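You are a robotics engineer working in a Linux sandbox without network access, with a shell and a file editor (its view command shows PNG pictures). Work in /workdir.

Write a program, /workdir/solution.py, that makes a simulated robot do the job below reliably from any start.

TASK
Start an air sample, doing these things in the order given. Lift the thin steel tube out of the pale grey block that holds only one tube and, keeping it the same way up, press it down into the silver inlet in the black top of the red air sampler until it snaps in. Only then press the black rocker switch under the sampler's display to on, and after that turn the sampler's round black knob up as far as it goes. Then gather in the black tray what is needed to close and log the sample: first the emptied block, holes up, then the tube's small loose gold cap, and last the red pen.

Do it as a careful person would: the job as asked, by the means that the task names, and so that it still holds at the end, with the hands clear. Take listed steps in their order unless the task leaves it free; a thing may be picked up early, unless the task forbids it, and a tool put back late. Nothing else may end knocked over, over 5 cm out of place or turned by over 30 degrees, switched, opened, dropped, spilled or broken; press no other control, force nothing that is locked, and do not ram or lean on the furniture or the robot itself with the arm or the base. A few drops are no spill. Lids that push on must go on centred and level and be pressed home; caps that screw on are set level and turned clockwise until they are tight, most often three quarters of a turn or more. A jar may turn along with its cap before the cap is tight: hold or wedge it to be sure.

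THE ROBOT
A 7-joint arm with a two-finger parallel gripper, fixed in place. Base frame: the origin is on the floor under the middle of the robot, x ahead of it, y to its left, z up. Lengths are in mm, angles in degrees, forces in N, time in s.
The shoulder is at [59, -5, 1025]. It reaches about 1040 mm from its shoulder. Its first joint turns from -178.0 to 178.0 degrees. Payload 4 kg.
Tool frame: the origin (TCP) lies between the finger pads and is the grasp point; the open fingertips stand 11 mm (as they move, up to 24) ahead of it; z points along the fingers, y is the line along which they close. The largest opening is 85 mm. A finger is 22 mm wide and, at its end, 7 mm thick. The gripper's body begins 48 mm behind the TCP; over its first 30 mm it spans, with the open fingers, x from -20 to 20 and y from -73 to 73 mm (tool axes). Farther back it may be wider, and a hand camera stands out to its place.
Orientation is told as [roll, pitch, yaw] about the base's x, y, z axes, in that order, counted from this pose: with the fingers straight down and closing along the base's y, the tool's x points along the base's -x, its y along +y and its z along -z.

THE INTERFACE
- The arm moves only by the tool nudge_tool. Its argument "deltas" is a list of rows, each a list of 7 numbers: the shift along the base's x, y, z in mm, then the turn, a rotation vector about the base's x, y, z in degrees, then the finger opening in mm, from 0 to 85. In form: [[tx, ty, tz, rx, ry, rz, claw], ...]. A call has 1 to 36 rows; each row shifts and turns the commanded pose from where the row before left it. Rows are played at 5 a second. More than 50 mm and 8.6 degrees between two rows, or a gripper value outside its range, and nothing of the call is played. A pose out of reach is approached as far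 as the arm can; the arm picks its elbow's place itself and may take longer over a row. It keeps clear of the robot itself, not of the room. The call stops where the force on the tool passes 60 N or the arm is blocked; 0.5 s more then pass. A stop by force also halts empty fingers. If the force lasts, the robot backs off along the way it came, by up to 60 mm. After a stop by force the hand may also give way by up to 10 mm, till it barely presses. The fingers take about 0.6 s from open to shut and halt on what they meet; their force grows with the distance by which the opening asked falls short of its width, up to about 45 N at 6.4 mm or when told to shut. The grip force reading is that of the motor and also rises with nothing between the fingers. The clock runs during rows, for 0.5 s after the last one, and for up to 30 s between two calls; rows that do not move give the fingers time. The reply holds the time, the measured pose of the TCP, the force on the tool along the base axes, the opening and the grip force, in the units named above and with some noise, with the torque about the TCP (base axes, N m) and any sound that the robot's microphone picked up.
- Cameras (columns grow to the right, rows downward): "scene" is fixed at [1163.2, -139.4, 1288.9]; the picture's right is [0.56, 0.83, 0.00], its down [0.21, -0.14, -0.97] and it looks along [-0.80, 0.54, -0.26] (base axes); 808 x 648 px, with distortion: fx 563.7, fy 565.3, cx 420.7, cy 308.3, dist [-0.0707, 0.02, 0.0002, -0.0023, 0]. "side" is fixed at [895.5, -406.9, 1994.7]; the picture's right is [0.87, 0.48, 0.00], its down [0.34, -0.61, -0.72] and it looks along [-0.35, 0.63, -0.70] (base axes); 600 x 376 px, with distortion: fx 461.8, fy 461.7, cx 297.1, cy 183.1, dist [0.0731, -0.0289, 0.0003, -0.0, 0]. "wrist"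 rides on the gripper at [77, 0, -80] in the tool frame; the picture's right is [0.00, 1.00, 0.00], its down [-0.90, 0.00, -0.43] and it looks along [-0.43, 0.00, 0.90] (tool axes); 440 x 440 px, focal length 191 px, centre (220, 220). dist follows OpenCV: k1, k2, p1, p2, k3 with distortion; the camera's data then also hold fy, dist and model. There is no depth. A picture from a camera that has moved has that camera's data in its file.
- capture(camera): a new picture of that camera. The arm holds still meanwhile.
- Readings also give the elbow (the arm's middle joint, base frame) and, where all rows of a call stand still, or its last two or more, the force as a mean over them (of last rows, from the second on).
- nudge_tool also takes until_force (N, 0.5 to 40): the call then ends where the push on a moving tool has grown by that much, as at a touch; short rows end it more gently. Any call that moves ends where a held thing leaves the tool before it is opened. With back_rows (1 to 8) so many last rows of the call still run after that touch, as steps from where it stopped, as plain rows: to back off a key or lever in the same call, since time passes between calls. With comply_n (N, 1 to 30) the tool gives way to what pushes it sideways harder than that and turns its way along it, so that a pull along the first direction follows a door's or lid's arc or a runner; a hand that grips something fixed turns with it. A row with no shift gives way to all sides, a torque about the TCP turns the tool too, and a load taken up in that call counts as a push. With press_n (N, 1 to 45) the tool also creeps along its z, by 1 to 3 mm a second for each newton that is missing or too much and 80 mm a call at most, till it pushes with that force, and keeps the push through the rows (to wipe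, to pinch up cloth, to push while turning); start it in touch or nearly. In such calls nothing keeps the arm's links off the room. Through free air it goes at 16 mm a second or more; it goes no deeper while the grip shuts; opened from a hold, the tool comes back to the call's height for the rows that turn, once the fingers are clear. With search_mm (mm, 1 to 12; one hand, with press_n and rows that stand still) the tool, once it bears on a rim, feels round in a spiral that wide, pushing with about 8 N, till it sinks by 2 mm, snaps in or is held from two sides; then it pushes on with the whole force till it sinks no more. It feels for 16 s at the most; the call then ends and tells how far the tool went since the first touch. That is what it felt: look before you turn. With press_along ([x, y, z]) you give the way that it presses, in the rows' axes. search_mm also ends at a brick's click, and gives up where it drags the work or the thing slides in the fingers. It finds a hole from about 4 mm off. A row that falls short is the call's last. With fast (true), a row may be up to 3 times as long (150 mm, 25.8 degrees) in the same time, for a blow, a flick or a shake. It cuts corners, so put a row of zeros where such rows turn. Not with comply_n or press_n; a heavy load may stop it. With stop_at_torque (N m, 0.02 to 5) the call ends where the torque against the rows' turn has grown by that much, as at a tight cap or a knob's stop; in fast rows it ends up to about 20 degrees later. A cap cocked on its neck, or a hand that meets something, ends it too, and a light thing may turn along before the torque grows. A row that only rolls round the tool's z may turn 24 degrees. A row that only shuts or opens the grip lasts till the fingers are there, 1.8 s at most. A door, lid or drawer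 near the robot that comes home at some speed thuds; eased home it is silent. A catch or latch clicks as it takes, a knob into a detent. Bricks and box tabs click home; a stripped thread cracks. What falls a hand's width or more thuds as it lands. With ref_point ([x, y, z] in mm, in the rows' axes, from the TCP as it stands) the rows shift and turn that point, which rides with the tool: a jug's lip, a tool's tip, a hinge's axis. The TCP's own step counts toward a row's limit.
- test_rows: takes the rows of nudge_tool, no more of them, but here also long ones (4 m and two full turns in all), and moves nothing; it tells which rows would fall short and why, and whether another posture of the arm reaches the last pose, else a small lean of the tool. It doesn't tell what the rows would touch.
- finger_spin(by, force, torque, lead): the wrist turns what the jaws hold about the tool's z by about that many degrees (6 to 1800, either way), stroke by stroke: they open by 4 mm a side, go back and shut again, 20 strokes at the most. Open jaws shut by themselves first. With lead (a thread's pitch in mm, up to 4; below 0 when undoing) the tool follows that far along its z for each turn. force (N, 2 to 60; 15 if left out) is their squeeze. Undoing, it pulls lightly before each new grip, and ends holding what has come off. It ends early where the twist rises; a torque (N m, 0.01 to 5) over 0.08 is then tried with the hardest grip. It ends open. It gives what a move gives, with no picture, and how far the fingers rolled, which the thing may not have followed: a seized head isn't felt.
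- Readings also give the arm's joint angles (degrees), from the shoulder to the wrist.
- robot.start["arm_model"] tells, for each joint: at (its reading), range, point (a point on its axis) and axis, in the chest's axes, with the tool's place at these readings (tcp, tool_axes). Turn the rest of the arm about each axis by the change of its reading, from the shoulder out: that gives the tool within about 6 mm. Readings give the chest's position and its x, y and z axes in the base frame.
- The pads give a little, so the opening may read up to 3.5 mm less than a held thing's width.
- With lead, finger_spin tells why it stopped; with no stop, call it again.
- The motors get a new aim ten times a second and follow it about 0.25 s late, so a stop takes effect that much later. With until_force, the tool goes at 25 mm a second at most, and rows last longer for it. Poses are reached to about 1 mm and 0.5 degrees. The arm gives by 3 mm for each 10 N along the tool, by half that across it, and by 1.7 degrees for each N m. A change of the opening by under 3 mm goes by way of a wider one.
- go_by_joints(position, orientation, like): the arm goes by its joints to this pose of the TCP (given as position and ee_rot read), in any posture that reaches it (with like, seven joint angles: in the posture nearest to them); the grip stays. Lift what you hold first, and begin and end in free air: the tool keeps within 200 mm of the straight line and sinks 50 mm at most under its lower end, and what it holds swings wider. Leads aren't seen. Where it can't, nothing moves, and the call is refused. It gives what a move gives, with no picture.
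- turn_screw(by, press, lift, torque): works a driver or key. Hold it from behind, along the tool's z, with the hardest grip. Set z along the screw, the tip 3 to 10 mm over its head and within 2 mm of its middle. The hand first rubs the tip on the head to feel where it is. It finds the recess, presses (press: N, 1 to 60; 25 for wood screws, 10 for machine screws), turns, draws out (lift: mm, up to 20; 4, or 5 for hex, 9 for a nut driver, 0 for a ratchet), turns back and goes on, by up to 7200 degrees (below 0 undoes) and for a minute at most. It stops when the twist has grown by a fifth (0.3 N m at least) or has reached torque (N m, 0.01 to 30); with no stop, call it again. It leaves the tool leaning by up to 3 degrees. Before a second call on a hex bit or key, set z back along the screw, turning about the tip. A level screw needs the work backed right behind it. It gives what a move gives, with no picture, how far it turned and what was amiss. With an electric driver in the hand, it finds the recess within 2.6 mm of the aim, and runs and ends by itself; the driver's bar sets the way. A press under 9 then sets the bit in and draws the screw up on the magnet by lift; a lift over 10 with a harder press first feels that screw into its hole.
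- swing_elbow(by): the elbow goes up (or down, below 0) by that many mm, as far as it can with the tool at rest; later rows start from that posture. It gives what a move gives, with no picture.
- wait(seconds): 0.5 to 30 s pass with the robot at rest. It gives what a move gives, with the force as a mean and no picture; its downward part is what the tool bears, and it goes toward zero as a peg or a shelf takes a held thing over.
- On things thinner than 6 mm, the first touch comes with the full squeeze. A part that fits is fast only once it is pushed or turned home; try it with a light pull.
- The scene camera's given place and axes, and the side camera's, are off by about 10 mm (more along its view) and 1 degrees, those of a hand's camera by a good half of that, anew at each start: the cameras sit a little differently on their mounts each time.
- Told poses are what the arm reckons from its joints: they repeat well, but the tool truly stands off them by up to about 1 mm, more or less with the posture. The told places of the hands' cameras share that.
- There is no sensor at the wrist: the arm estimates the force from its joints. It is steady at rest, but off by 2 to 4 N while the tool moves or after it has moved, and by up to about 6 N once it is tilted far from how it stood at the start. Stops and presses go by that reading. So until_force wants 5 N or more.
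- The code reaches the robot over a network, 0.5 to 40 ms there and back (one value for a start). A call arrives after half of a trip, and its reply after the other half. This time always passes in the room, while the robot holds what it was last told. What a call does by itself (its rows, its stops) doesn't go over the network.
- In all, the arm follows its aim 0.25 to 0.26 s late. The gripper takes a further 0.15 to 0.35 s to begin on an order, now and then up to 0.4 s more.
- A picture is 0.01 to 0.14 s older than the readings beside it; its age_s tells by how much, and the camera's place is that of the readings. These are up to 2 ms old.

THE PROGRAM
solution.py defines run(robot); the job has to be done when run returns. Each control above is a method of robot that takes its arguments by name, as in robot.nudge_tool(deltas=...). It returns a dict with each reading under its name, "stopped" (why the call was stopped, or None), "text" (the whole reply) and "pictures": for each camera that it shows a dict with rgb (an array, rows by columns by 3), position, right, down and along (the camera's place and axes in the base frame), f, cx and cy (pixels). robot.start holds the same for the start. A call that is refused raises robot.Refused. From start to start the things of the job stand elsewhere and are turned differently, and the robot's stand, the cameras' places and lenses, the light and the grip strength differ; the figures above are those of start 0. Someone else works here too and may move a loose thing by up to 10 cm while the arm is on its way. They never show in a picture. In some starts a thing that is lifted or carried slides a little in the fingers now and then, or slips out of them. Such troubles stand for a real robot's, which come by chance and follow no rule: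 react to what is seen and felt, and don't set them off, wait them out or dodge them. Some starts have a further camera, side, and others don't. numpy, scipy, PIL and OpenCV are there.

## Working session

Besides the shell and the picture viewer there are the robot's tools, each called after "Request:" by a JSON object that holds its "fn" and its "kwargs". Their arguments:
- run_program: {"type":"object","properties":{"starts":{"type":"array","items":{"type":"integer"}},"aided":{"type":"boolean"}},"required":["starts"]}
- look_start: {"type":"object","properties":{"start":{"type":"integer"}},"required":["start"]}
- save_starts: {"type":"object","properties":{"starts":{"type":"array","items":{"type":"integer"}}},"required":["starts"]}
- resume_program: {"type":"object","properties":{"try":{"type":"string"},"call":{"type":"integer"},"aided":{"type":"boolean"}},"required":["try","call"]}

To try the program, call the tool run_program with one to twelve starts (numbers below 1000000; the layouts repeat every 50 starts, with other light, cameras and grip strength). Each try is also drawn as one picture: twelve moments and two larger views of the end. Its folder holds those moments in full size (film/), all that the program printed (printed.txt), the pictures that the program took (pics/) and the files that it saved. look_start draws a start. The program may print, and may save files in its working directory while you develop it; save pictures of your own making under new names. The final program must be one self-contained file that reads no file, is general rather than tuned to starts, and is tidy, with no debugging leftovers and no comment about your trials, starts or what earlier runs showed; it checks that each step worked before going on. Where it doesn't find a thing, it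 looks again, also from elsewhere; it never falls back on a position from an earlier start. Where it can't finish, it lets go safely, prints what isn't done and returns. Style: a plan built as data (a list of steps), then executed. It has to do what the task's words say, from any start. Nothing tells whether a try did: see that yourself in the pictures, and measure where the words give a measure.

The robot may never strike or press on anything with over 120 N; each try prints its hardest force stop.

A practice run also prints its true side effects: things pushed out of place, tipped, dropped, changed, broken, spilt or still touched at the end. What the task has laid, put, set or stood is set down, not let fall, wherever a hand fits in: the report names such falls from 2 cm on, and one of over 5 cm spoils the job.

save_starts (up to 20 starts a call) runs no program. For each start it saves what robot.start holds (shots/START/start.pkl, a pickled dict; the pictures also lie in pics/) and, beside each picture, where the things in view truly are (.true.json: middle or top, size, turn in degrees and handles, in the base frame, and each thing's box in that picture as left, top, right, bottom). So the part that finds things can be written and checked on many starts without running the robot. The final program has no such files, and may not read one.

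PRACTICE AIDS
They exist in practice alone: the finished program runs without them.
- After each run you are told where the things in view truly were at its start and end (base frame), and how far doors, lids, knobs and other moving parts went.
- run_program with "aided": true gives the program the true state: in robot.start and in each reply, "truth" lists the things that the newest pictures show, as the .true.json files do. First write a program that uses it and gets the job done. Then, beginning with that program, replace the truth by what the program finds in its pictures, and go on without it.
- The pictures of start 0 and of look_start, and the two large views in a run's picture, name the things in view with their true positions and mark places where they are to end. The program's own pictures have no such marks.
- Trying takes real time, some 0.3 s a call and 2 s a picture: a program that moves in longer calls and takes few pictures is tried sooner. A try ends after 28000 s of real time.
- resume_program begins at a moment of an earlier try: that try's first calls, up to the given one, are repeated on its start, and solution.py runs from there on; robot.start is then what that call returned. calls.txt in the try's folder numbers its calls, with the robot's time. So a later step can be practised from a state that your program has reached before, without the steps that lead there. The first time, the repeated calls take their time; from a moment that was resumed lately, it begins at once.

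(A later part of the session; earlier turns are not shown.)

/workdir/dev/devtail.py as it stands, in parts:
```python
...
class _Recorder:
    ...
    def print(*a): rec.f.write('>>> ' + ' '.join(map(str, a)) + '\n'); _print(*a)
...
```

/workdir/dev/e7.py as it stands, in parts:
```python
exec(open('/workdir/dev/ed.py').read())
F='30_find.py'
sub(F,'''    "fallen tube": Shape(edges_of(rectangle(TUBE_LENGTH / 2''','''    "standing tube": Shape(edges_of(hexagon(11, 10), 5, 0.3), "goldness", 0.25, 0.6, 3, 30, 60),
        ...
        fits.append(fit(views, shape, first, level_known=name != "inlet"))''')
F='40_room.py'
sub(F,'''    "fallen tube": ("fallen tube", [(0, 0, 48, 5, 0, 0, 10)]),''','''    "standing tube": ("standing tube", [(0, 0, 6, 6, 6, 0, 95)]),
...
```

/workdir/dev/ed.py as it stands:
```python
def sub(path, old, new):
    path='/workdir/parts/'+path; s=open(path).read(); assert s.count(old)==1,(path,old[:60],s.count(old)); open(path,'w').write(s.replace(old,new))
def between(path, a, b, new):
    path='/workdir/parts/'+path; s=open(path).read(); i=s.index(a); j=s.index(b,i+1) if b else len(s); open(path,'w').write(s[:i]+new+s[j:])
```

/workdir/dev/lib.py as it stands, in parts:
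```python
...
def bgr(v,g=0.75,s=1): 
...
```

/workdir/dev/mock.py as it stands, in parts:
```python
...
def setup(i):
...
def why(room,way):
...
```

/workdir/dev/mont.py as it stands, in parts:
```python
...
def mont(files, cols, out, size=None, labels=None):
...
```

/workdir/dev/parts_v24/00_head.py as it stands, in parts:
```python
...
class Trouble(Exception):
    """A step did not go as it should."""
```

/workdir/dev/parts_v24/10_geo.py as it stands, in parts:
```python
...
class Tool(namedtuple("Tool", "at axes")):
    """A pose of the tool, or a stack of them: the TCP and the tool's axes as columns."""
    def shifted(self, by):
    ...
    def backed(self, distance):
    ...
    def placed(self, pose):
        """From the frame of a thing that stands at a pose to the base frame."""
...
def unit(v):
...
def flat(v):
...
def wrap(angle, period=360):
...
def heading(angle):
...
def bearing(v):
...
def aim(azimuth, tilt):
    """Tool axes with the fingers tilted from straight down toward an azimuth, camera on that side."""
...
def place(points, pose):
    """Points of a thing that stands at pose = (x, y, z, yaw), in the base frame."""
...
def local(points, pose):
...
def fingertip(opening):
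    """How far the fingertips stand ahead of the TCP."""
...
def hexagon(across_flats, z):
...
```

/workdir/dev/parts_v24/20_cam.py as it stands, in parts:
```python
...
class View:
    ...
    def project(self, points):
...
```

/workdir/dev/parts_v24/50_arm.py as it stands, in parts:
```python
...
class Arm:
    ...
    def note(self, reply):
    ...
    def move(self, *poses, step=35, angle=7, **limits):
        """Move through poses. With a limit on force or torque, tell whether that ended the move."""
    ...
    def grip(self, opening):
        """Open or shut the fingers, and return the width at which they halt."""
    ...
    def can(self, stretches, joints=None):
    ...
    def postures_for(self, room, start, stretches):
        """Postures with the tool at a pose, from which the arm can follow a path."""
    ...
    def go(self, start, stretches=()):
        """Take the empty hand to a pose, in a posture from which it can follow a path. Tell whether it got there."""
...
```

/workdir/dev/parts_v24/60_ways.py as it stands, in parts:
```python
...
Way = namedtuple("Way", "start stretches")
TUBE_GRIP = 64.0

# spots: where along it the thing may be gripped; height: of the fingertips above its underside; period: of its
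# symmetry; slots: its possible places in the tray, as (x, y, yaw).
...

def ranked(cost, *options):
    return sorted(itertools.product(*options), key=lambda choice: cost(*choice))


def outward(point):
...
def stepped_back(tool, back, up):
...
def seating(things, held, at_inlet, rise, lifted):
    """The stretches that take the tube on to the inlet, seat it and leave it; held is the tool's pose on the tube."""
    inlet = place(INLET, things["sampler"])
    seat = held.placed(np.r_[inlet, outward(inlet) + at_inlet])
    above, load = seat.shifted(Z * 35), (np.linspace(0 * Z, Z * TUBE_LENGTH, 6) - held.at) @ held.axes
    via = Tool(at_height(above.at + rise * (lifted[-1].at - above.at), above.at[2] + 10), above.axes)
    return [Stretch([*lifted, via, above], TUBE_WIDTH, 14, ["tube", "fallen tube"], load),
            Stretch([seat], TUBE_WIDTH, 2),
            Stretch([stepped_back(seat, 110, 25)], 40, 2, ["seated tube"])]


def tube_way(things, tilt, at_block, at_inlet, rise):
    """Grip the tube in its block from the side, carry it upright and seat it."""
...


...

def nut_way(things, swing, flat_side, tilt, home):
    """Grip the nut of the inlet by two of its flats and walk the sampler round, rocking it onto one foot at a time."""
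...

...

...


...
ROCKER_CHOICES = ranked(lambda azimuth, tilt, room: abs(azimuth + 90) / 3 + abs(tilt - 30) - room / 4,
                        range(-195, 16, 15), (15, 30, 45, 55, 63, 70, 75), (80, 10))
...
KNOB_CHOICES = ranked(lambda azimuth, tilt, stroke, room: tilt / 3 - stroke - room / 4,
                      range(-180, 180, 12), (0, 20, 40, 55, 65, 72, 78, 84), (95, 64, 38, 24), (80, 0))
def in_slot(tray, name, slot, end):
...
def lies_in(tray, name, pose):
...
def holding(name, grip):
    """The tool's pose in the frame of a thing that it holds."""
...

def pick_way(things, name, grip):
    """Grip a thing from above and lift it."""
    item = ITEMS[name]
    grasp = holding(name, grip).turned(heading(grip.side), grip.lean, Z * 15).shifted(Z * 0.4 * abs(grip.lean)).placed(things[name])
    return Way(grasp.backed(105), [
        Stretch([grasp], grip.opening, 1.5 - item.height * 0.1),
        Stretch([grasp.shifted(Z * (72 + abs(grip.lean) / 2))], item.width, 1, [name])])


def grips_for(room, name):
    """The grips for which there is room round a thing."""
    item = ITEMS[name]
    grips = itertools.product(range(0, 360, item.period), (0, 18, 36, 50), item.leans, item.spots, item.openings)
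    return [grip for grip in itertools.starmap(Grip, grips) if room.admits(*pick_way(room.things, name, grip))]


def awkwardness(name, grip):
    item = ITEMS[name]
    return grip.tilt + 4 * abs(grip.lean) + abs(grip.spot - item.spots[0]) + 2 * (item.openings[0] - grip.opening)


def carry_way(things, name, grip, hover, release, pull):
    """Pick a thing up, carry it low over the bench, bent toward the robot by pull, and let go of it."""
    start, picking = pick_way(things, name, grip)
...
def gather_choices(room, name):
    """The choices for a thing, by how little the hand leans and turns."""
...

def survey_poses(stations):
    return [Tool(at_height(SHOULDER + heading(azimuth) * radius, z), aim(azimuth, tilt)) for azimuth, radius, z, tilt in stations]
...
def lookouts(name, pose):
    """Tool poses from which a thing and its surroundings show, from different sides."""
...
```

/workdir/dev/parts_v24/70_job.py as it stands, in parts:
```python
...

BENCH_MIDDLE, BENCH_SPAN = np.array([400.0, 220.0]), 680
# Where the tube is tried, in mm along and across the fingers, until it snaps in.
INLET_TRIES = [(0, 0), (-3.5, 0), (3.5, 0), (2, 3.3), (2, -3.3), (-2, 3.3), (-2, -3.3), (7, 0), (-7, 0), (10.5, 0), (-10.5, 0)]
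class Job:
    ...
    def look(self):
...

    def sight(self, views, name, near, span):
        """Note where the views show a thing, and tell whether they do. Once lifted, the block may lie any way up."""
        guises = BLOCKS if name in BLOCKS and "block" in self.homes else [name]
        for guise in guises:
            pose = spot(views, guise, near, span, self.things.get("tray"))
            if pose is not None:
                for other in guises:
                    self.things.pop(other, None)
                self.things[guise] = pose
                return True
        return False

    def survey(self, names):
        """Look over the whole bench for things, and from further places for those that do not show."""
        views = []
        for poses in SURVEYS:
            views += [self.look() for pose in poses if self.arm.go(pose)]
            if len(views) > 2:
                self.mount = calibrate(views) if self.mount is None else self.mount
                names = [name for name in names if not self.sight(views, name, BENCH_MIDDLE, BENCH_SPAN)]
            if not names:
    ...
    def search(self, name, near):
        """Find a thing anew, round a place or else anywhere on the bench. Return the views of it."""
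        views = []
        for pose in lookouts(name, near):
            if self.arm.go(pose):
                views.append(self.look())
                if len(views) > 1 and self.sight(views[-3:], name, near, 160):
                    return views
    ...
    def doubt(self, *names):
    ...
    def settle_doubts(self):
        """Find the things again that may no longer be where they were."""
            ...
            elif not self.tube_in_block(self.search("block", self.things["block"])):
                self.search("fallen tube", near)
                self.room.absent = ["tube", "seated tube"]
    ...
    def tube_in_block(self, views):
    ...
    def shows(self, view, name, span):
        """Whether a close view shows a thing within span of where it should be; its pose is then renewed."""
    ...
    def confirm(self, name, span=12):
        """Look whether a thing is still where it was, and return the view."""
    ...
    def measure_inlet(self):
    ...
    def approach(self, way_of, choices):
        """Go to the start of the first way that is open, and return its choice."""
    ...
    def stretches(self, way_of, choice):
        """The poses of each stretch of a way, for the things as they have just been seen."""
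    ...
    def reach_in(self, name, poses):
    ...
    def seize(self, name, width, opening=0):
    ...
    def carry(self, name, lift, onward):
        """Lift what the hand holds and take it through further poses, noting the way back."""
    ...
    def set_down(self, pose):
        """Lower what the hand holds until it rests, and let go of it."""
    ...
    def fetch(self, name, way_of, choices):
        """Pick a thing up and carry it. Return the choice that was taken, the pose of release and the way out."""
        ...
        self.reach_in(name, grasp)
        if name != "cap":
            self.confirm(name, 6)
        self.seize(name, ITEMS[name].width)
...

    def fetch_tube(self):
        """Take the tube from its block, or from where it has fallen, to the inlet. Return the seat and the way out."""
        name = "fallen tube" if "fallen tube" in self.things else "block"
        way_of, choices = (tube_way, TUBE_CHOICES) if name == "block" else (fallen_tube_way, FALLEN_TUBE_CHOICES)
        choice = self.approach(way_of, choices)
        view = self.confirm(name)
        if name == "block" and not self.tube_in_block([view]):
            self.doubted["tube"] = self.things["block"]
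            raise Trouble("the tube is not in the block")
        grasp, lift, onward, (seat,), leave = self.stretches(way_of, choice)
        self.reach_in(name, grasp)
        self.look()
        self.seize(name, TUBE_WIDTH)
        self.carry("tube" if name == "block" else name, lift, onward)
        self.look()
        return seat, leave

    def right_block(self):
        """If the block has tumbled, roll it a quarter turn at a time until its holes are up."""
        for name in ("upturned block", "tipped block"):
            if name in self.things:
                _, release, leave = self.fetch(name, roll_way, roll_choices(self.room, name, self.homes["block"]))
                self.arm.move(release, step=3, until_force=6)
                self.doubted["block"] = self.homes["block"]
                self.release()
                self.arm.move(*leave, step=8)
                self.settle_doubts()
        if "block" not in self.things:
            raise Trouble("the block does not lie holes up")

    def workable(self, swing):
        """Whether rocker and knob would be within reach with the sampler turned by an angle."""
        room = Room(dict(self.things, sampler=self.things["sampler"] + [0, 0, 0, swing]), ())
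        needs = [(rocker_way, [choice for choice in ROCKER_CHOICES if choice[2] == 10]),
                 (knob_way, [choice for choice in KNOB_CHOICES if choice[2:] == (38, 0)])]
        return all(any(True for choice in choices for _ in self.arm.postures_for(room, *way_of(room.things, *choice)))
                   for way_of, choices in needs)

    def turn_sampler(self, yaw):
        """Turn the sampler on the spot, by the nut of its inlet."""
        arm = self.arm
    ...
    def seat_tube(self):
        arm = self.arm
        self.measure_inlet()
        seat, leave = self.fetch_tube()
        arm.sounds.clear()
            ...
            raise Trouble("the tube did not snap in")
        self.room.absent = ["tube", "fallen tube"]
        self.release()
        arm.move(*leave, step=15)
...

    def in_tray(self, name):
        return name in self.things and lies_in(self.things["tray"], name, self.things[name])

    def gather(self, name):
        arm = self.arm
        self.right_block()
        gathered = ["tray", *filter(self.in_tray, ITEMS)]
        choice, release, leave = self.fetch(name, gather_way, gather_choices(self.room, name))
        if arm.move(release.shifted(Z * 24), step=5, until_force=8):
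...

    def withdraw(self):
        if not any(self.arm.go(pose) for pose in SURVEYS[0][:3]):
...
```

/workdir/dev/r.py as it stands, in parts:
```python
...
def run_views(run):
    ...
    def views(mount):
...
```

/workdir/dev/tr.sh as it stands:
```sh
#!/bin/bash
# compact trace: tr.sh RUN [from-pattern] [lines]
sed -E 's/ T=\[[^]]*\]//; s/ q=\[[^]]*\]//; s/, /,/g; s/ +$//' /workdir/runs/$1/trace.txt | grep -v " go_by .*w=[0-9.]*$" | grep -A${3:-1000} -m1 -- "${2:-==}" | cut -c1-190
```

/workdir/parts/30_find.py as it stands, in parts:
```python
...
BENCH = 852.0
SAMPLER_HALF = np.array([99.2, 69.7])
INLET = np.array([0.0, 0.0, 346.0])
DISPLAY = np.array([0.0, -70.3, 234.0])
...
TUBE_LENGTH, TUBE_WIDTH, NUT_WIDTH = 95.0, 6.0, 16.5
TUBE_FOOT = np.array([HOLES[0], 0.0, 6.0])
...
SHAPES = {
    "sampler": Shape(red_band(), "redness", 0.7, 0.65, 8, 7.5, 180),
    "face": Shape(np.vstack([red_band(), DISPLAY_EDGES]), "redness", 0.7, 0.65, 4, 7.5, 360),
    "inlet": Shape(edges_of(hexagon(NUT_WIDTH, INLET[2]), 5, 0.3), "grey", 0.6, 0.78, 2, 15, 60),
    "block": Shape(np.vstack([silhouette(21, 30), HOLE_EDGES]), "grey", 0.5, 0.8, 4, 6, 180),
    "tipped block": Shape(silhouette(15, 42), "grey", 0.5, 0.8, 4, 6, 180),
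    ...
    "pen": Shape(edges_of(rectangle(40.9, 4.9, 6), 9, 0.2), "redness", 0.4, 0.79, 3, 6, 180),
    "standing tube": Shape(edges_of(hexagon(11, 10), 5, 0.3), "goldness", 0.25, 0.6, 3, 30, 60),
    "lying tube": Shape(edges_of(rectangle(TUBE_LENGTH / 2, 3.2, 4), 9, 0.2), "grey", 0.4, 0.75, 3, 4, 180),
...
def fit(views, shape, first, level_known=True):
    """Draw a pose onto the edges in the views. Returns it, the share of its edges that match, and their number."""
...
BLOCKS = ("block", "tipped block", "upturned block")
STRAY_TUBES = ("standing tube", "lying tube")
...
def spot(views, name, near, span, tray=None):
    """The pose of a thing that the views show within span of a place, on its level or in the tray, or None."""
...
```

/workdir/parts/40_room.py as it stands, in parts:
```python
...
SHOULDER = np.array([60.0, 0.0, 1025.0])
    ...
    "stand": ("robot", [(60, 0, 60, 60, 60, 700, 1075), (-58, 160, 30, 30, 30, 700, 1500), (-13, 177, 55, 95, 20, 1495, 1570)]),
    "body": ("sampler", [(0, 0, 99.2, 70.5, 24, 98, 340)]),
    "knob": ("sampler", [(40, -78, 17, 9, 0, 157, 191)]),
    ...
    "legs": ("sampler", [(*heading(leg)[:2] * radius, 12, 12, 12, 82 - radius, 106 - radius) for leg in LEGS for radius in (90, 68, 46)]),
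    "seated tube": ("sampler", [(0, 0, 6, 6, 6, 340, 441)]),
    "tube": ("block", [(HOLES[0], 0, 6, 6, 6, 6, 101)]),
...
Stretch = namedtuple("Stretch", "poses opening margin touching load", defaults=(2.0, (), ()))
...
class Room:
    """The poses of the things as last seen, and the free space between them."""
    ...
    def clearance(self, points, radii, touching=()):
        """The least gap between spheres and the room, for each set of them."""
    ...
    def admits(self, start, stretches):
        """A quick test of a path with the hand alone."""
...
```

```bash
cd /workdir; grep "block=" runs/023_start12/trace.txt | head -1; dev/tr.sh 023_start12 "tube_way" 14; cat > dev/t27.py <<'E'
exec(open('/workdir/dev/r.py').read())
V=run_views('023_start12'); P=np.array([125,642,876.])
ims=[]; ks=(10,11,12,13,15,16,17,20)
for k in ks:
    v=V[k]; c=v.project(P+Z*20); im=bgr(v,0.9,4); c=np.clip(c,38,402)
    ims.append(im[int(c[1]*4-150):int(c[1]*4+150),int(c[0]*4-150):int(c[0]*4+150)])
mont(ims,4,'/workdir/dev/a.png',labels=list(ks))
E
python dev/t27.py
```

```text
   sampler=[481.9, 559.1, 852.0, 18.6] tray=[570.1, 141.8, 852.0, 122.5] block=[97.6, 606.9, 852.0, 256.2] cap=[261.0, 445.7, 852.0, 30.0] pen=[359.3, 336.5, 852.0, 187.6]
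-- tube_way (70,0,0,0.5)
64 picture 8
65 nudge 21 t=117.5 p=[107.9,643.6,924.4] F=[-2.4,-0.7,-0.9] w=40.5
67 picture 9
68 nudge 2 t=119.8 p=[108.1,643.4,924.5] F=[-2.3,-1.0,-1.8] w=6.0
69 nudge 5 t=121.3 p=[108.1,643.0,969.8] F=[-2.7,0.6,-3.1] w=6.0
70 nudge 2 t=122.3 p=[122.9,639.7,1019.0] F=[-2.2,0.3,-2.3] w=6.0
71 nudge 2 t=123.6 p=[123.0,639.7,1019.0] F=[-1.8,0.5,-2.2] w=26.0
72 nudge 2 t=125.1 p=[123.0,639.7,1019.0] F=[-1.9,0.2,-2.5] w=0.0
>>> press the tube into the inlet: DROPPED ON PURPOSE
73 nudge 2 t=126.0 p=[123.0,639.7,1019.0] F=[-1.6,0.0,-2.2] w=0.0
74 nudge 2 t=127.4 p=[123.0,639.7,1019.0] F=[-1.7,0.3,-2.5] w=14.0
76 nudge 7 t=129.6 p=[147.5,484.3,1041.1] F=[-2.2,1.8,-0.8] w=14.0
78 picture 10
83 picture 11
```

View /workdir/dev/a.png

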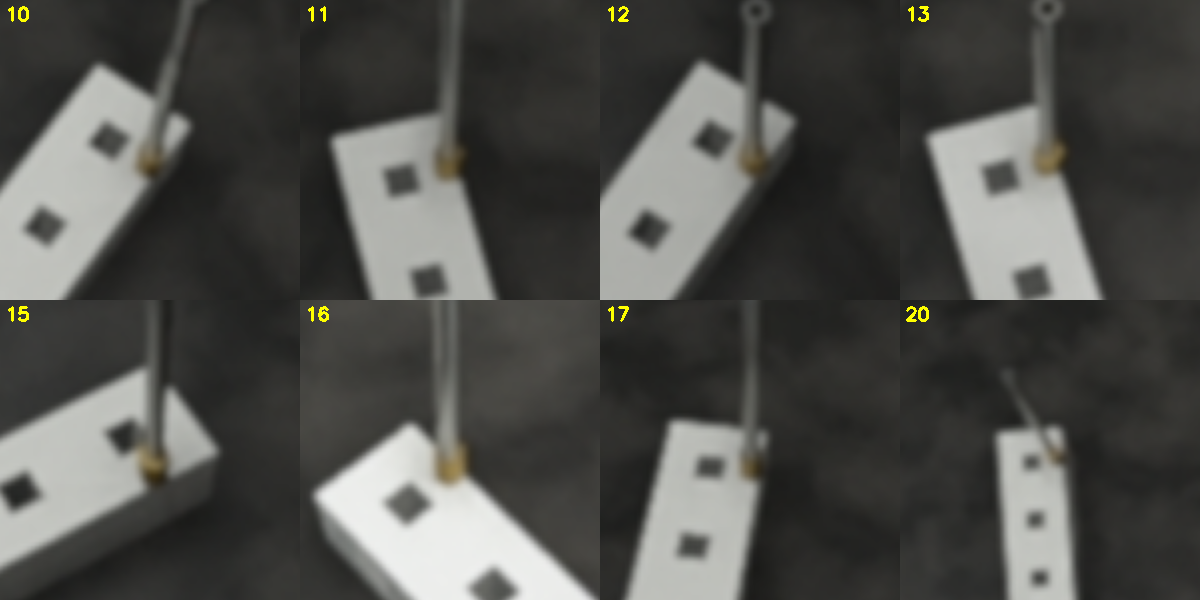

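```bash
cd /workdir; cat > dev/e8.py <<'E'
exec(open('/workdir/dev/ed.py').read())
sub('30_find.py','hexagon(11, 10), 5, 0.3), "goldness", 0.25, 0.6,','hexagon(11, 9), 5, 0.3), "goldness", 0.25, 0.65,')
sub('30_find.py','''SAMPLER_HALF = np.array([99.2, 69.7])
''','''SAMPLER_HALF, SAMPLER_HEIGHT = np.array([99.2, 69.7]), 340.0
''')
sub('40_room.py','(0, 0, 99.2, 70.5, 24, 98, 340)','(0, 0, 99.2, 70.5, 24, 98, SAMPLER_HEIGHT)')
sub('40_room.py','(0, 0, 6, 6, 6, 340, 441)','(0, 0, 6, 6, 6, SAMPLER_HEIGHT, INLET[2] + TUBE_LENGTH)')
F='60_ways.py'
between(F,'# spots: where along','def ranked','''# height: of the fingertips above the thing's underside; period: of its symmetry; spots: where along it it may be
# gripped; leans and skews: how far the hand may be turned off it, about a level and an upright axis, since it lines
# up with the fingers; slots: its possible places in the tray, as (x, y, yaw).
Item = namedtuple("Item", "width height period spots openings leans skews slots", defaults=((0,), (0,), ()))
ITEMS = {
    "block": Item(42, 8.0, 180, (0, 25, -25), (62, 51), leans=(0, 12, -12, 22, -22),
                  slots=[(0, 32, 0), (0, -32, 0), (58, 0, 90), (-58, 0, 90)]),
    "tipped block": Item(30, 22.0, 180, (0, 25, -25), (50, 39)),
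    "upturned block": Item(42, 15.0, 180, (0, 25, -25), (62, 51)),
    "cap": Item(11, 2.5, 60, (0,), (36, 22), slots=[(x, 0, yaw) for x in (90, -90, 45, -45) for yaw in (30, 0)]),
    "pen": Item(10, 2.0, 180, (14, -8, 36, -28, 56), (32, 19),
                slots=[(0, y, 0) for y in (38, -38, 55, -55)] + [(x, 0, 90) for x in (15, -15, 60, -60)]),
    "lying tube": Item(TUBE_WIDTH, 1.5, 180, (8, -15, 30), (30, 18), leans=(0, 14, -14), skews=(0, 30, -30, 55, -55),
                       slots=[(0, 0, yaw) for yaw in range(0, 180, 30)]),
}
Grip = namedtuple("Grip", "side tilt lean skew spot opening")


''')
sub(F,'14, ["tube", "fallen tube"], load)','14, TUBES, load)')
sub(F,'TUBE_GRIP = 64.0\n','TUBE_GRIP = 64.0\nTUBES = ("tube", *STRAY_TUBES)\n')
between(F,'def tube_way','def nut_way','''def tube_way(things, tilt, at_foot, at_inlet, rise):
    """Grip the upright tube from the side, carry it upright and seat it."""
    foot = things["standing tube"][:3] if "standing tube" in things else place(TUBE_FOOT, things["block"])
    held = Tool(Z * TUBE_GRIP, aim(0, tilt)).backed(6)
    grasp = held.placed(np.r_[foot, outward(foot) + at_foot])
    return Way(stepped_back(grasp, 100, 30), [
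        Stretch([grasp], 40, 2, TUBES),
        Stretch([grasp.shifted(Z * 45)], TUBE_WIDTH, 2, TUBES),
        *seating(things, held, at_inlet, rise, [grasp.shifted(Z * 70)])])


TUBE_CHOICES = ranked(lambda tilt, at_foot, at_inlet, rise: 2 * abs(tilt - 72) + abs(at_foot) + abs(at_inlet) + 30 * rise,
                      (70, 80, 60, 50), (0, 20, -20, 40, -40, 60, -60), (0, 20, -20), (0.5, 0.75, 1, 1.2))


def lying_tube_way(things, tilt, at_inlet, rise, away):
    """Pinch the lying tube from above, raise it with its gold end down and seat it."""
    pose, sampler = things["lying tube"], things["sampler"]
    held = Tool(Z * TUBE_GRIP, aim(0, tilt)).backed(fingertip(TUBE_WIDTH) - 3.2 + 11 * abs(np.cos(np.radians(tilt))))
    grasp = held.turned(Y, 91, 0 * Z).shifted([-TUBE_LENGTH / 2, 0, 5]).placed(pose)
    clear = grasp.shifted(Z * 80 + unit(flat(pose[:3] - sampler[:3])) * away)
    turned = clear.turned(Z, wrap(outward(sampler) + at_inlet - pose[3]), clear.at).shifted(Z * 40)
    return Way(grasp.backed(105), [
        Stretch([grasp], 26, 0, TUBES),
        Stretch([grasp.shifted(Z * 70)], TUBE_WIDTH, 0, TUBES),
        *seating(things, held, at_inlet, rise, [clear, turned])])


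LYING_TUBE_CHOICES = ranked(lambda tilt, at_inlet, rise, away: 3 * abs(tilt - 86) + abs(at_inlet) + 30 * rise + away / 5,
                            (86, 78, 70, 94, 102), (0, 25, -25), (0.6, 1, 1.3), (0, 80))


''')
between(F,'def pick_way','def carry_way','''def pick_way(things, name, grip):
    """Grip a thing from above and lift it."""
    item = ITEMS[name]
    grasp = holding(name, grip).turned(heading(grip.side), grip.lean, Z * 15).turned(Z, grip.skew, X * grip.spot)
    grasp = grasp.shifted(Z * 0.4 * abs(grip.lean) * item.width / 42).placed(things[name])
    return Way(grasp.backed(105), [
        Stretch([grasp], grip.opening + 0.6 * abs(grip.skew), 1.5 - item.height * 0.1),
        Stretch([grasp.shifted(Z * (72 + abs(grip.lean) / 2))], item.width, 1, [name])])


def grips_for(room, name):
    """The grips for which there is room round a thing."""
    item = ITEMS[name]
    grips = itertools.product(range(0, 360, item.period), (0, 18, 36, 50), item.leans, item.skews, item.spots, item.openings)
    return [grip for grip in itertools.starmap(Grip, grips) if room.admits(*pick_way(room.things, name, grip))]


def awkwardness(name, grip):
    item = ITEMS[name]
    return grip.tilt + 4 * abs(grip.lean) + 2 * abs(grip.skew) + abs(grip.spot - item.spots[0]) + 2 * (item.openings[0] - grip.opening)


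''')
F='70_job.py'
sub(F,'np.array([400.0, 220.0]), 680','np.array([400.0, 220.0, BENCH]), 680')
between(F,'    def sight(','    def survey','''    def sight(self, views, name, near, span):
        """Note where the views show a thing, and tell whether they do. Once lifted, it may lie any way up, or on another."""
        guises, places = [name], [(near, span)]
        if name in STRAY_TUBES or name in BLOCKS and "block" in self.homes:
            guises = BLOCKS if name in BLOCKS else STRAY_TUBES
        if name in STRAY_TUBES or name in self.homes.keys() & {"cap", "pen"}:
            places += [(self.things["block"][:3] + Z * 30, 70), (self.things["sampler"][:3] + Z * SAMPLER_HEIGHT, 100)]
        for (centre, radius), guise in itertools.product(places, guises):
            pose = spot(views, guise, centre, radius, self.things.get("tray"))
            if pose is not None:
                self.forget(*guises)
                self.things[guise] = pose
                return True
        return False

    def forget(self, *names):
        for name in names:
            self.things.pop(name, None)

''')
sub(F,'''        for pose in lookouts(name, near):
            if self.arm.go(pose):
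                views.append(self.look())
                if len(views) > 1 and self.sight''','''        for pose in lookouts(name, near) + (lookouts("inlet", self.things["sampler"]) if name in STRAY_TUBES else []):
            if self.arm.go(pose):
                views.append(self.look())
                if len(views) > 1 and self.sight''')
sub(F,'self.search("fallen tube", near)','self.search("standing tube", near)')
sub(F,'''        if name != "cap":
            self.confirm(name, 6)''','''        if name not in ("cap", "lying tube"):
            self.confirm(name, 6)''')
between(F,'    def fetch_tube','    def right_block','''    def fetch_tube(self):
        """Take the tube from its block, or from where it has fallen, to the inlet. Return the seat and the way out."""
        name = next(name for name in (*STRAY_TUBES, "block") if name in self.things)
        way_of, choices = (lying_tube_way, LYING_TUBE_CHOICES) if name == "lying tube" else (tube_way, TUBE_CHOICES)
        choice = self.approach(way_of, choices)
        view = self.confirm(name)
        if name == "block" and not self.tube_in_block([view]):
            self.doubted["tube"] = self.things["block"]
            raise Trouble("the tube is not in the block")
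        grasp, lift, onward, (seat,), leave = self.stretches(way_of, choice)
        self.reach_in(name, grasp)
        self.look()
        self.seize(name, TUBE_WIDTH)
        self.carry("tube" if name == "block" else name, lift, onward)
        self.look()
        return seat, leave

    def in_tray(self, name):
        return name in self.things and lies_in(self.things["tray"], name, self.things[name])

    def lay_in_tray(self, name, choices):
        arm = self.arm
        gathered = ["tray", *filter(self.in_tray, ITEMS)]
        choice, release, leave = self.fetch(name, gather_way, choices)
        if arm.move(release.shifted(Z * 24), step=5, until_force=8):
            self.doubt(*gathered)
            raise Trouble(f"the {name} met something above the tray")
        self.set_down(release)
        self.things[name] = in_slot(self.things["tray"], name, *choice[2:4])
        arm.move(*leave, step=15)
        view = self.look()
        _, share, matched = fit([view], SHAPES["tray"], self.things["tray"])
        note("tray", name, share, matched)
        if share < 0.5 or matched < 10:
            self.doubt(*gathered)
        if not self.shows(view, name, 25):
            self.doubt(name)
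        self.settle_doubts()
        if not self.in_tray(name):
            raise Trouble(f"the {name} is not in the tray")

    def would_open(self, name, pose, absent, way_of, choices):
        """Whether one of the ways would be open with a thing at another pose."""
        room = Room({**self.things, name: pose}, absent)
        return any(True for choice in choices for _ in self.arm.postures_for(room, *way_of(room.things, *choice)))

    def shift_tube(self):
        """If the tube can't be raised to the inlet as it lies, lay it in the tray, turned so that it can."""
        name = "lying tube"

        def raisable(pose):
            return self.would_open(name, pose, self.room.absent, lying_tube_way, LYING_TUBE_CHOICES)

        if name in self.things and not raisable(self.things[name]):
            places = [slot for slot in itertools.product(ITEMS[name].slots, (0, 180)) if raisable(in_slot(self.things["tray"], name, *slot))]
            self.lay_in_tray(name, [choice for choice in gather_choices(self.room, name) if choice[2:4] in places])

''')
between(F,'    def workable','    def turn_sampler','''    def workable(self, swing):
        """Whether rocker and knob would be within reach with the sampler turned by an angle."""
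        needs = [(rocker_way, [choice for choice in ROCKER_CHOICES if choice[2] == 10]),
                 (knob_way, [choice for choice in KNOB_CHOICES if choice[2:] == (38, 0)])]
        return all(self.would_open("sampler", self.things["sampler"] + [0, 0, 0, swing], (), *need) for need in needs)

''')
sub(F,'''        self.measure_inlet()
        seat,''','''        self.shift_tube()
        self.measure_inlet()
        seat,''')
sub(F,'''        self.room.absent = ["tube", "fallen tube"]
''','''        self.room.absent = ["tube"]
        self.forget(*STRAY_TUBES)
''')
s=open('/workdir/parts/'+F).read(); i=s.rindex('    def in_tray'); j=s.index('    def withdraw')
open('/workdir/parts/'+F,'w').write(s[:i]+'''    def gather(self, name):
        self.right_block()
        self.lay_in_tray(name, gather_choices(self.room, name))

'''+s[j:])
E
python dev/e8.py; ./build.sh; grep -n "fallen" parts/*
```

```text
1577 solution.py
parts/70_job.py:204:        """Take the tube from its block, or from where it has fallen, to the inlet. Return the seat and the way out."""
```

```bash
cd /workdir; cat > dev/e9.py <<'E'
exec(open('/workdir/dev/ed.py').read())
F='60_ways.py'
sub(F,' * item.width / 42).placed',').placed')
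sub(F,'(30, 18), leans=(0, 14, -14), skews=(0, 30, -30, 55, -55),','(30, 18), skews=(0, 30, -30, 55, -55),')
F='70_job.py'
sub(F,'''            places += [(self.things["block"][:3] + Z * 30, 70), (self.things["sampler"][:3] + Z * SAMPLER_HEIGHT, 100)]
''','''            places += [(self.things[other][:3] + Z * height, 100) for other, height in PERCHES.items() if other in self.things]
''')
sub(F,'''# Where the tube is tried''','''# The heights of the things on top of which a small thing may come to rest.
PERCHES = {"block": 30.0, "sampler": SAMPLER_HEIGHT}
# Where the tube is tried''')
E
python dev/e9.py; cat > dev/t26.py <<'E'
exec(open('/workdir/dev/mock.py').read())
rng=np.random.default_rng(int(sys.argv[1])); res=[]
def any_way(arm,room,way_of,choices):
    for c in choices:
        for _ in arm.postures_for(room,*way_of(room.things,*c)): return c
for i in range(int(sys.argv[1]),int(sys.argv[2])):
    r,room,arm=setup(i); th=room.things; th.pop('tube'); th.pop('inlet'); room.absent=['tube','seated tube']
    foot=place(TUBE_FOOT,th['block']); out=''; t=time.time(); n='lying tube'
    def raisable(p): return any_way(arm,Room({**th,n:p},room.absent),lying_tube_way,LYING_TUBE_CHOICES) is not None
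    places=[s for s in itertools.product(ITEMS[n].slots,(0,180)) if raisable(in_slot(th['tray'],n,*s))]
    out+=f'slots {len(places)} {time.time()-t:.0f}s '
    for k in range(6):
        while True:
            th.pop(n,None)
            if k>3: p=np.r_[place([rng.uniform(-60,60),rng.uniform(-35,35),340],th['sampler']),rng.uniform(0,360)]; break
            p=np.r_[(foot+rng.uniform(0,1)*(th['sampler'][:3]-foot))[:2]+rng.normal(0,25,2),852,rng.uniform(0,360)]
            pts=place(np.linspace([-48,0,5],[48,0,5],9),p)
            if np.any(np.abs(local(p[:3],th['sampler'])[:2])>[105,75]) and Room(th,['tube']).clearance(pts,0.)>2: break
        th['standing tube']=p; s=any_way(arm,room,tube_way,TUBE_CHOICES) is not None; th.pop('standing tube')
        th[n]=p; t=time.time()
        d=raisable(p); c=None
        if not d: c=any_way(arm,room,gather_way,[c for c in gather_choices(room,n) if c[2:4] in places])
        res.append((k>3,s,d,d or c is not None)); out+=('S' if s else '_')+('D' if d else '-' if c is None else 's' if c[1].skew else 'r')+f'{time.time()-t:.0f} '
    print(i,out,flush=True)
res=np.array(res); print(res[res[:,0]==0].mean(0),res[res[:,0]==1].mean(0))
E
(OMP_NUM_THREADS=1 timeout 550 python dev/t26.py 0 12 > /tmp/a.txt &  OMP_NUM_THREADS=1 timeout 550 python dev/t26.py 20 32 > /tmp/b.txt; wait); cat /tmp/a.txt /tmp/b.txt
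```

```text
0 slots 12 1s Sr2 Ss0 Sr1 Sr0 Ss0 Ss1 
1 slots 12 3s Sr0 _s0 Ss0 Sr0 _r0 _s0 
2 slots 12 2s Sr0 Ss0 Ss0 SD1 Ss0 Ss0 
3 slots 12 7s SD1 Sr1 SD1 SD1 _r1 Ss0 
4 slots 12 4s SD1 SD1 Ss2 Sr1 _s0 _r0 
5 slots 12 4s Sr0 SD0 SD1 SD0 _s0 Ss0 
6 slots 12 5s SD1 Ss1 SD1 _r1 _r0 _s0 
7 slots 12 1s Sr1 Sr1 SD0 Sr0 Sr0 _r0 
8 slots 12 4s _s1 Sr0 Sr0 Ss1 _s1 Sr0 
9 slots 12 5s Sr1 Sr1 _-1 Ss3 _r0 _s1 
10 slots 12 6s _r1 Sr0 SD0 _s1 _s0 _s2 
11 slots 12 2s Sr0 SD1 SD1 Sr0 S-0 _-0 
[0.   0.88 0.31 0.98] [1.   0.38 0.   0.92]
20 slots 12 8s SD1 SD1 SD0 Sr1 _s1 Sr1 
21 slots 12 1s SD0 SD1 _s1 SD0 _r0 Ss1 
22 slots 12 2s Ss1 _s1 _s1 Sr4 _r0 Ss0 
23 slots 12 2s Sr0 _r1 _s1 Sr0 S-0 S-0 
24 slots 12 1s _-0 Ss0 SD1 _s0 S-0 _s1 
25 slots 12 3s SD1 _-2 SD1 SD1 Sr1 Ss1 
26 slots 12 1s _s2 _r3 _-1 S-1 Sr1 Sr1 
27 slots 12 4s SD1 Ss0 Sr1 SD0 Ss0 _s0 
28 slots 12 3s Sr1 Sr2 SD1 Sr4 _r0 _r0 
29 slots 12 4s SD1 Sr1 Sr1 SD1 Sr1 Sr1 
30 slots 12 3s SD1 SD1 SD0 SD0 Sr1 Sr0 
31 slots 12 2s SD1 SD0 Ss1 SD1 Sr0 Ss1 
[0.   0.77 0.46 0.92] [1.   0.71 0.   0.88]
```

```bash
cd /workdir; cat > dev/t29.py <<'E'
exec(open('/workdir/dev/mock.py').read())
rng=np.random.default_rng(int(sys.argv[1])); res=[]
def any_way(arm,room,way_of,choices):
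    for c in choices:
        for _ in arm.postures_for(room,*way_of(room.things,*c)): return c
for i in range(int(sys.argv[1]),int(sys.argv[2])):
    r,room,arm=setup(i); th=room.things; th.pop('tube'); th.pop('inlet'); room.absent=['tube','seated tube']
    foot=place(TUBE_FOOT,th['block']); n='standing tube'
    for k in range(6):
        while True:
            th.pop(n,None)
            if k>3: p=np.r_[place([rng.uniform(-60,60),rng.uniform(-35,35),340],th['sampler']),rng.uniform(0,360)]; break
            p=np.r_[(foot+rng.uniform(0,1)*(th['sampler'][:3]-foot))[:2]+rng.normal(0,25,2),852,rng.uniform(0,360)]
            pts=place(np.linspace([0,0,5],[0,0,95],9),p)
            if np.any(np.abs(local(p[:3],th['sampler'])[:2])>[105,75]) and Room(th,['tube']).clearance(pts,0.)>5: break
        th[n]=p; t=time.time(); c=any_way(arm,room,tube_way,TUBE_CHOICES); res.append((k>3,c is not None))
        if c is None and len(sys.argv)>3: print(i,np.round(local(p[:3],th['sampler'])),round(np.linalg.norm(flat(p[:3]-SHOULDER))),why(room,tube_way(th,*TUBE_CHOICES[0])),flush=True)
res=np.array(res); print(res[res[:,0]==0].mean(0),res[res[:,0]==1].mean(0))
E
(OMP_NUM_THREADS=1 timeout 550 python dev/t29.py 0 12 v > /tmp/a.txt &  OMP_NUM_THREADS=1 timeout 550 python dev/t29.py 20 32 v > /tmp/b.txt; wait); cat /tmp/a.txt /tmp/b.txt | cut -c1-200
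```

```text
(no output)
```

```bash
cd /workdir; OMP_NUM_THREADS=1 timeout 40 python -X faulthandler -c "
import faulthandler,sys; faulthandler.dump_traceback_later(25,exit=True); sys.argv=['x','0','2','v']; exec(open('dev/t29.py').read())" 2>&1 | tail -12
```

```text
Timeout (0:00:25)!
Thread 0x00007f71426a5780 (most recent call first):
  File "/workdir/parts/10_geo.py", line 59 in turn
  File "/workdir/parts/40_room.py", line 103 in <genexpr>
  File "/workdir/parts/40_room.py", line 104 in clearance
  File "<string>", line 15 in <module>
  File "<string>", line 2 in <module>
```

```bash
cd /workdir; sed -i 's/clearance(pts,0.)>5/clearance(pts,0.)>4/' dev/t29.py
(OMP_NUM_THREADS=1 timeout 200 python dev/t29.py 0 12 v > /tmp/a.txt &  OMP_NUM_THREADS=1 timeout 200 python dev/t29.py 20 32 v > /tmp/b.txt; wait); cat /tmp/a.txt /tmp/b.txt | cut -c1-200
```

```text
0 [-119.  -57.    0.] 729 start e1.00 g73.3 | e1.00 g14.7['body'] | e1.00 g6.3['body'] | e1.00 g-28.2['body']! | e1.00 g218.4[] | e1.00 g216.1[]
0 [-117.  -17.    0.] 768 start e1.00 g35.7 | e1.00 g1.2['body']! | e1.00 g-15.0['body']! | e1.00 g-30.4['body']! | e1.00 g218.4[] | e1.00 g216.1[]
0 [  9. -12. 340.] 798 start e1.00 g225.6 | e1.00 g220.6[] | e1.00 g225.6[] | e0.99 g218.4[] | e1.00 g-0.5['standing tube']! | e1.00 g2.6['standing tube']
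0 [-19.  -8. 340.] 795 start e1.00 g221.5 | e1.00 g219.4[] | e1.00 g222.0[] | e1.00 g218.4[] | e1.00 g-5.4['standing tube']! | e1.00 g-2.8['standing tube']!
1 [ 15.  30. 340.] 773 start e1.00 g223.0 | e1.00 g221.1[] | e1.00 g223.7[] | e1.00 g218.4[] | e1.00 g0.8['standing tube']! | e1.00 g-1.0['standing tube']!
1 [ 55.  -0. 340.] 760 start e1.00 g209.7 | e1.00 g205.5[] | e1.00 g208.0[] | e1.00 g208.0[] | e1.00 g2.5['standing tube'] | e1.00 g-4.2['standing tube']!
3 [123.  47.   0.] 645 start e-0.08 g73.3 | e-0.08 g8.4['body'] | e1.00 g-1.2['body']! | e1.00 g-26.4['body']! | e1.00 g218.4[] | e1.00 g128.3['stand']
3 [-16.   4. 340.] 691 start e1.00 g137.3 | e1.00 g137.3['stand'] | e1.00 g217.0[] | e1.00 g217.0[] | e1.00 g-3.7['standing tube']! | e1.00 g-1.9['standing tube']!
4 [  7.   5. 340.] 632 start e1.00 g129.4 | e1.00 g129.4['stand'] | e1.00 g179.2['stand'] | e1.00 g171.5['stand'] | e1.00 g-3.4['standing tube']! | e1.00 g8.5['standing tube']
6 [-36.  22. 340.] 686 start e1.00 g142.6 | e1.00 g142.6['stand'] | e1.00 g215.2[] | e1.00 g215.2[] | e1.00 g3.0['standing tube'] | e1.00 g-2.8['standing tube']!
9 [-16. -12. 340.] 642 start e1.00 g92.7 | e1.00 g92.7['stand'] | e1.00 g128.1['stand'] | e1.00 g118.3['stand'] | e1.00 g-0.5['standing tube']! | e1.00 g-4.9['standing tube']
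10 [-42.   6. 340.] 661 start e1.00 g106.8 | e1.00 g106.8['stand'] | e1.00 g215.0[] | e1.00 g215.0[] | e1.00 g2.6['standing tube'] | e1.00 g-2.9['standing tube']!
[0.   0.94] [1.   0.62]
20 [ 24.   8. 340.] 724 start e1.00 g132.8 | e1.00 g132.8['stand'] | e1.00 g192.9[] | e1.00 g192.9[] | e1.00 g-1.5['standing tube']! | e1.00 g12.1['standing tube']
21 [39. 79.  0.] 705 start e0.91 g27.7 | e0.91 g-7.5['body']! | e1.00 g-11.8['body']! | e1.00 g-32.0['body']! | e1.00 g218.4[] | e1.00 g129.4['stand']
21 [-12. 102.   0.] 649 start e-0.01 g73.3 | e-0.01 g7.2['body'] | e1.00 g11.5['body'] | e1.00 g-17.2['body']! | e1.00 g218.4[] | e1.00 g129.4['stand']
21 [ -6. -14. 340.] 722 start e1.00 g141.5 | e1.00 g141.5['stand'] | e1.00 g211.9[] | e1.00 g211.9[] | e1.00 g-4.2['standing tube']! | e1.00 g-0.7['standing tube']
21 [-31. -12. 340.] 703 start e1.00 g136.1 | e1.00 g136.1['stand'] | e1.00 g211.4[] | e1.00 g211.4[] | e1.00 g0.4['standing tube']! | e1.00 g-4.4['standing tube']!
22 [-124.   64.    0.] 641 start e-0.15 g73.3 | e-0.15 g21.2['body'] | e1.00 g8.1['body'] | e1.00 g-28.3['body']! | e1.00 g218.4[] | e1.00 g139.8['stand']
22 [  4.  -8. 340.] 726 start e1.00 g148.8 | e1.00 g148.8['stand'] | e1.00 g216.1[] | e1.00 g216.1[] | e1.00 g-0.7['standing tube']! | e1.00 g5.4['standing tube']
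22 [-15. -17. 340.] 705 start e1.00 g138.6 | e1.00 g138.6['stand'] | e1.00 g227.9[] | e1.00 g218.4[] | e1.00 g0.6['standing tube']! | e1.00 g3.5['standing tube']
23 [-25.  30. 340.] 752 start e1.00 g218.4 | e1.00 g215.6[] | e1.00 g218.2[] | e1.00 g218.2[] | e1.00 g4.0['standing tube'] | e1.00 g-4.9['standing tube']!
23 [  8.   9. 340.] 790 start e1.00 g225.9 | e1.00 g207.7[] | e1.00 g211.7[] | e1.00 g211.7[] | e1.00 g-3.2['standing tube']! | e1.00 g2.9['standing tube']
24 [-107.   71.    0.] 731 start e1.00 g73.3 | e1.00 g11.3['body'] | e1.00 g1.1['body']! | e1.00 g-27.8['body']! | e1.00 g218.4[] | e1.00 g216.1[]
25 [ -0.  33. 340.] 597 start e1.00 g176.5 | e1.00 g176.5['stand'] | e1.00 g232.3[] | e1.00 g218.4[] | e1.00 g-4.4['standing tube']! | e1.00 g8.2['standing tube']
26 [ 62. -84.   0.] 626 start e-0.39 g29.6 | e-0.39 g-3.0['body']! | e1.00 g-24.4['body']! | e1.00 g-39.1['body']! | e1.00 g218.4[] | e1.00 g117.7['stand']
26 [ 57. -82.   0.] 630 start e-0.33 g25.1 | e-0.33 g-6.1['body']! | e1.00 g-27.0['body']! | e1.00 g-42.7['body']! | e1.00 g218.4[] | e1.00 g117.7['stand']
27 [-118.  -21.    0.] 695 start e0.75 g73.3 | e0.75 g8.6['body'] | e1.00 g-0.2['body']! | e1.00 g-32.0['body']! | e1.00 g218.4[] | e1.00 g216.1[]
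27 [  5.  12. 340.] 785 start e1.00 g232.5 | e1.00 g203.4[] | e1.00 g205.6[] | e1.00 g205.6[] | e1.00 g-5.1['standing tube']! | e1.00 g11.3['standing tube']
27 [  2.   3. 340.] 776 start e1.00 g234.4 | e1.00 g212.6[] | e1.00 g214.8[] | e1.00 g214.8[] | e1.00 g-2.9['standing tube']! | e1.00 g13.6['standing tube']
28 [-49. -27. 340.] 575 start e1.00 g161.3 | e1.00 g161.3['stand'] | e1.00 g219.0[] | e1.00 g217.3[] | e1.00 g7.1['standing tube'] | e1.00 g-2.3['standing tube']!
28 [-39. -10. 340.] 584 start e1.00 g166.2 | e1.00 g166.2['stand'] | e1.00 g226.9[] | e1.00 g218.4[] | e1.00 g-1.3['standing tube']! | e1.00 g2.1['standing tube']
29 [ 14.   9. 340.] 657 start e1.00 g106.9 | e1.00 g106.9['stand'] | e1.00 g214.0[] | e1.00 g214.0[] | e1.00 g-3.4['standing tube']! | e1.00 g-2.1['standing tube']!
29 [-51.  23. 340.] 608 start e1.00 g99.2 | e1.00 g99.2['stand'] | e1.00 g136.2['stand'] | e1.00 g126.8['stand'] | e1.00 g8.4['standing tube'] | e1.00 g-2.3['standing tube']!
30 [81. 96.  0.] 698 start e0.80 g-22.0 | e0.80 g-27.5['body']! | e1.00 g-32.4['body']! | e1.00 g-47.2['body']! | e1.00 g218.4[] | e1.00 g196.9['stand']
30 [-23.  -7. 340.] 611 start e1.00 g190.0 | e1.00 g190.0['stand'] | e1.00 g226.7[] | e1.00 g218.4[] | e1.00 g-0.8['standing tube']! | e1.00 g2.0['standing tube']!
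31 [107.  58.   0.] 651 start e0.02 g73.3 | e0.02 g17.0['body'] | e1.00 g-8.7['body']! | e1.00 g-36.8['body']! | e1.00 g218.4[] | e1.00 g156.0['stand']
[0.   0.81] [1.   0.38]
```

```bash
cd /workdir; cat > dev/e10.py <<'E'
exec(open('/workdir/dev/ed.py').read())
F='60_ways.py'
sub(F,'''            Stretch([seat], TUBE_WIDTH, 2),
            Stretch([stepped_back(seat, 110, 25)], 40, 2, ["seated tube"])]''','''            Stretch([seat], TUBE_WIDTH, 2, TUBES),
            Stretch([stepped_back(seat, 110, 25)], 40, 2, TUBES)]''')
sub(F,'TUBES = ("tube", *STRAY_TUBES)','TUBES = ("tube", "seated tube", *STRAY_TUBES)')
between(F,'def tube_way','def lying_tube_way','''def tube_way(things, tilt, at_foot, at_inlet, rise, away):
    """Grip the upright tube from the side, carry it upright and seat it."""
    foot, lift = (things["standing tube"][:3], 15) if "standing tube" in things else (place(TUBE_FOOT, things["block"]), 45)
    held = Tool(Z * TUBE_GRIP, aim(0, tilt)).backed(6)
    grasp = held.placed(np.r_[foot, outward(foot) + at_foot])
    clear = grasp.shifted(Z * (lift + 25) + heading(bearing(foot - things["sampler"][:3])) * away)
    return Way(stepped_back(grasp, 100, 30), [
        Stretch([grasp], 40, 2, TUBES),
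        Stretch([grasp.shifted(Z * lift)], TUBE_WIDTH, 2, TUBES),
        *seating(things, held, at_inlet, rise, [clear])])


TUBE_CHOICES = ranked(lambda tilt, at_foot, at_inlet, rise, away: 2 * abs(tilt - 72) + abs(at_foot) + abs(at_inlet) + 30 * rise + away,
                      (70, 80, 60, 50), (0, 20, -20, 40, -40, 60, -60), (0, 20, -20), (0.5, 0.75, 1, 1.2), (0, 70))


''')
sub(F,'Z * 80 + unit(flat(pose[:3] - sampler[:3])) * away','Z * 80 + heading(bearing(pose - sampler)) * away')
E
python dev/e10.py
(OMP_NUM_THREADS=1 timeout 300 python dev/t29.py 0 12 v > /tmp/a.txt &  OMP_NUM_THREADS=1 timeout 300 python dev/t29.py 20 32 v > /tmp/b.txt; wait); cat /tmp/a.txt /tmp/b.txt | cut -c1-200
```

```text
0 [-119.  -57.    0.] 729 start e1.00 g73.3 | e1.00 g14.7['body'] | e1.00 g11.3['body'] | e1.00 g-29.6['body']! | e1.00 g218.4[] | e1.00 g216.1[]
1 [ 250. -113.    0.] 710 start e1.00 g73.3 | e1.00 g18.0['block'] | e1.00 g17.4['block'] | e1.00 g5.7['block']! | e1.00 g218.4[] | e1.00 g216.1[]
4 [229. -11.   0.] 627 start e-0.38 g73.3 | e-0.38 g18.1['block'] | e1.00 g22.4['block'] | e1.00 g11.1['block']! | e1.00 g218.4[] | e1.00 g128.8['stand']
6 [-198.  226.    0.] 593 start e-0.94 g68.1 | e-0.94 g18.0['block'] | e0.69 g17.4['block'] | e0.70 g6.3['block']! | e1.00 g218.4[] | e1.00 g162.2['stand']
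10 [194. 207.   0.] 744 start e1.00 g73.3 | e1.00 g18.0['block'] | e1.00 g17.4['block'] | e1.00 g9.2['block']! | e1.00 g218.4[] | e1.00 g107.2['stand']
11 [-235.  -93.    0.] 752 start e1.00 g73.3 | e1.00 g13.3['block'] | e1.00 g13.3['block'] | e0.66 g8.4['block']! | e0.66 g218.4[] | e0.90 g216.1[]
11 [-225. -123.    0.] 720 start e1.00 g73.3 | e1.00 g13.3['block'] | e1.00 g13.3['block'] | e0.66 g6.6['block']! | e0.66 g218.4[] | e0.90 g216.1[]
[0.   0.85] [1. 1.]
22 [-192.  201.    0.] 670 start e0.34 g73.3 | e0.34 g18.0['block'] | e1.00 g17.5['block'] | e1.00 g9.6['block']! | e1.00 g218.4[] | e1.00 g139.8['stand']
23 [-26. 270.   0.] 726 start e1.00 g73.3 | e1.00 g18.0['block'] | e1.00 g17.4['block'] | e1.00 g7.2['block']! | e1.00 g218.4[] | e1.00 g216.1[]
24 [-107.   71.    0.] 731 start e1.00 g73.3 | e1.00 g11.3['body'] | e1.00 g9.5['body'] | e1.00 g-30.2['body']! | e1.00 g218.4[] | e1.00 g216.1[]
26 [ 62. -84.   0.] 626 start e-0.39 g29.6 | e-0.39 g-3.0['body']! | e1.00 g-12.1['body']! | e1.00 g-39.9['body']! | e1.00 g218.4[] | e1.00 g117.7['stand']
26 [ 57. -82.   0.] 630 start e-0.33 g25.1 | e-0.33 g-6.1['body']! | e1.00 g-12.1['body']! | e1.00 g-43.5['body']! | e1.00 g218.4[] | e1.00 g117.7['stand']
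[0.  0.9] [1. 1.]
```

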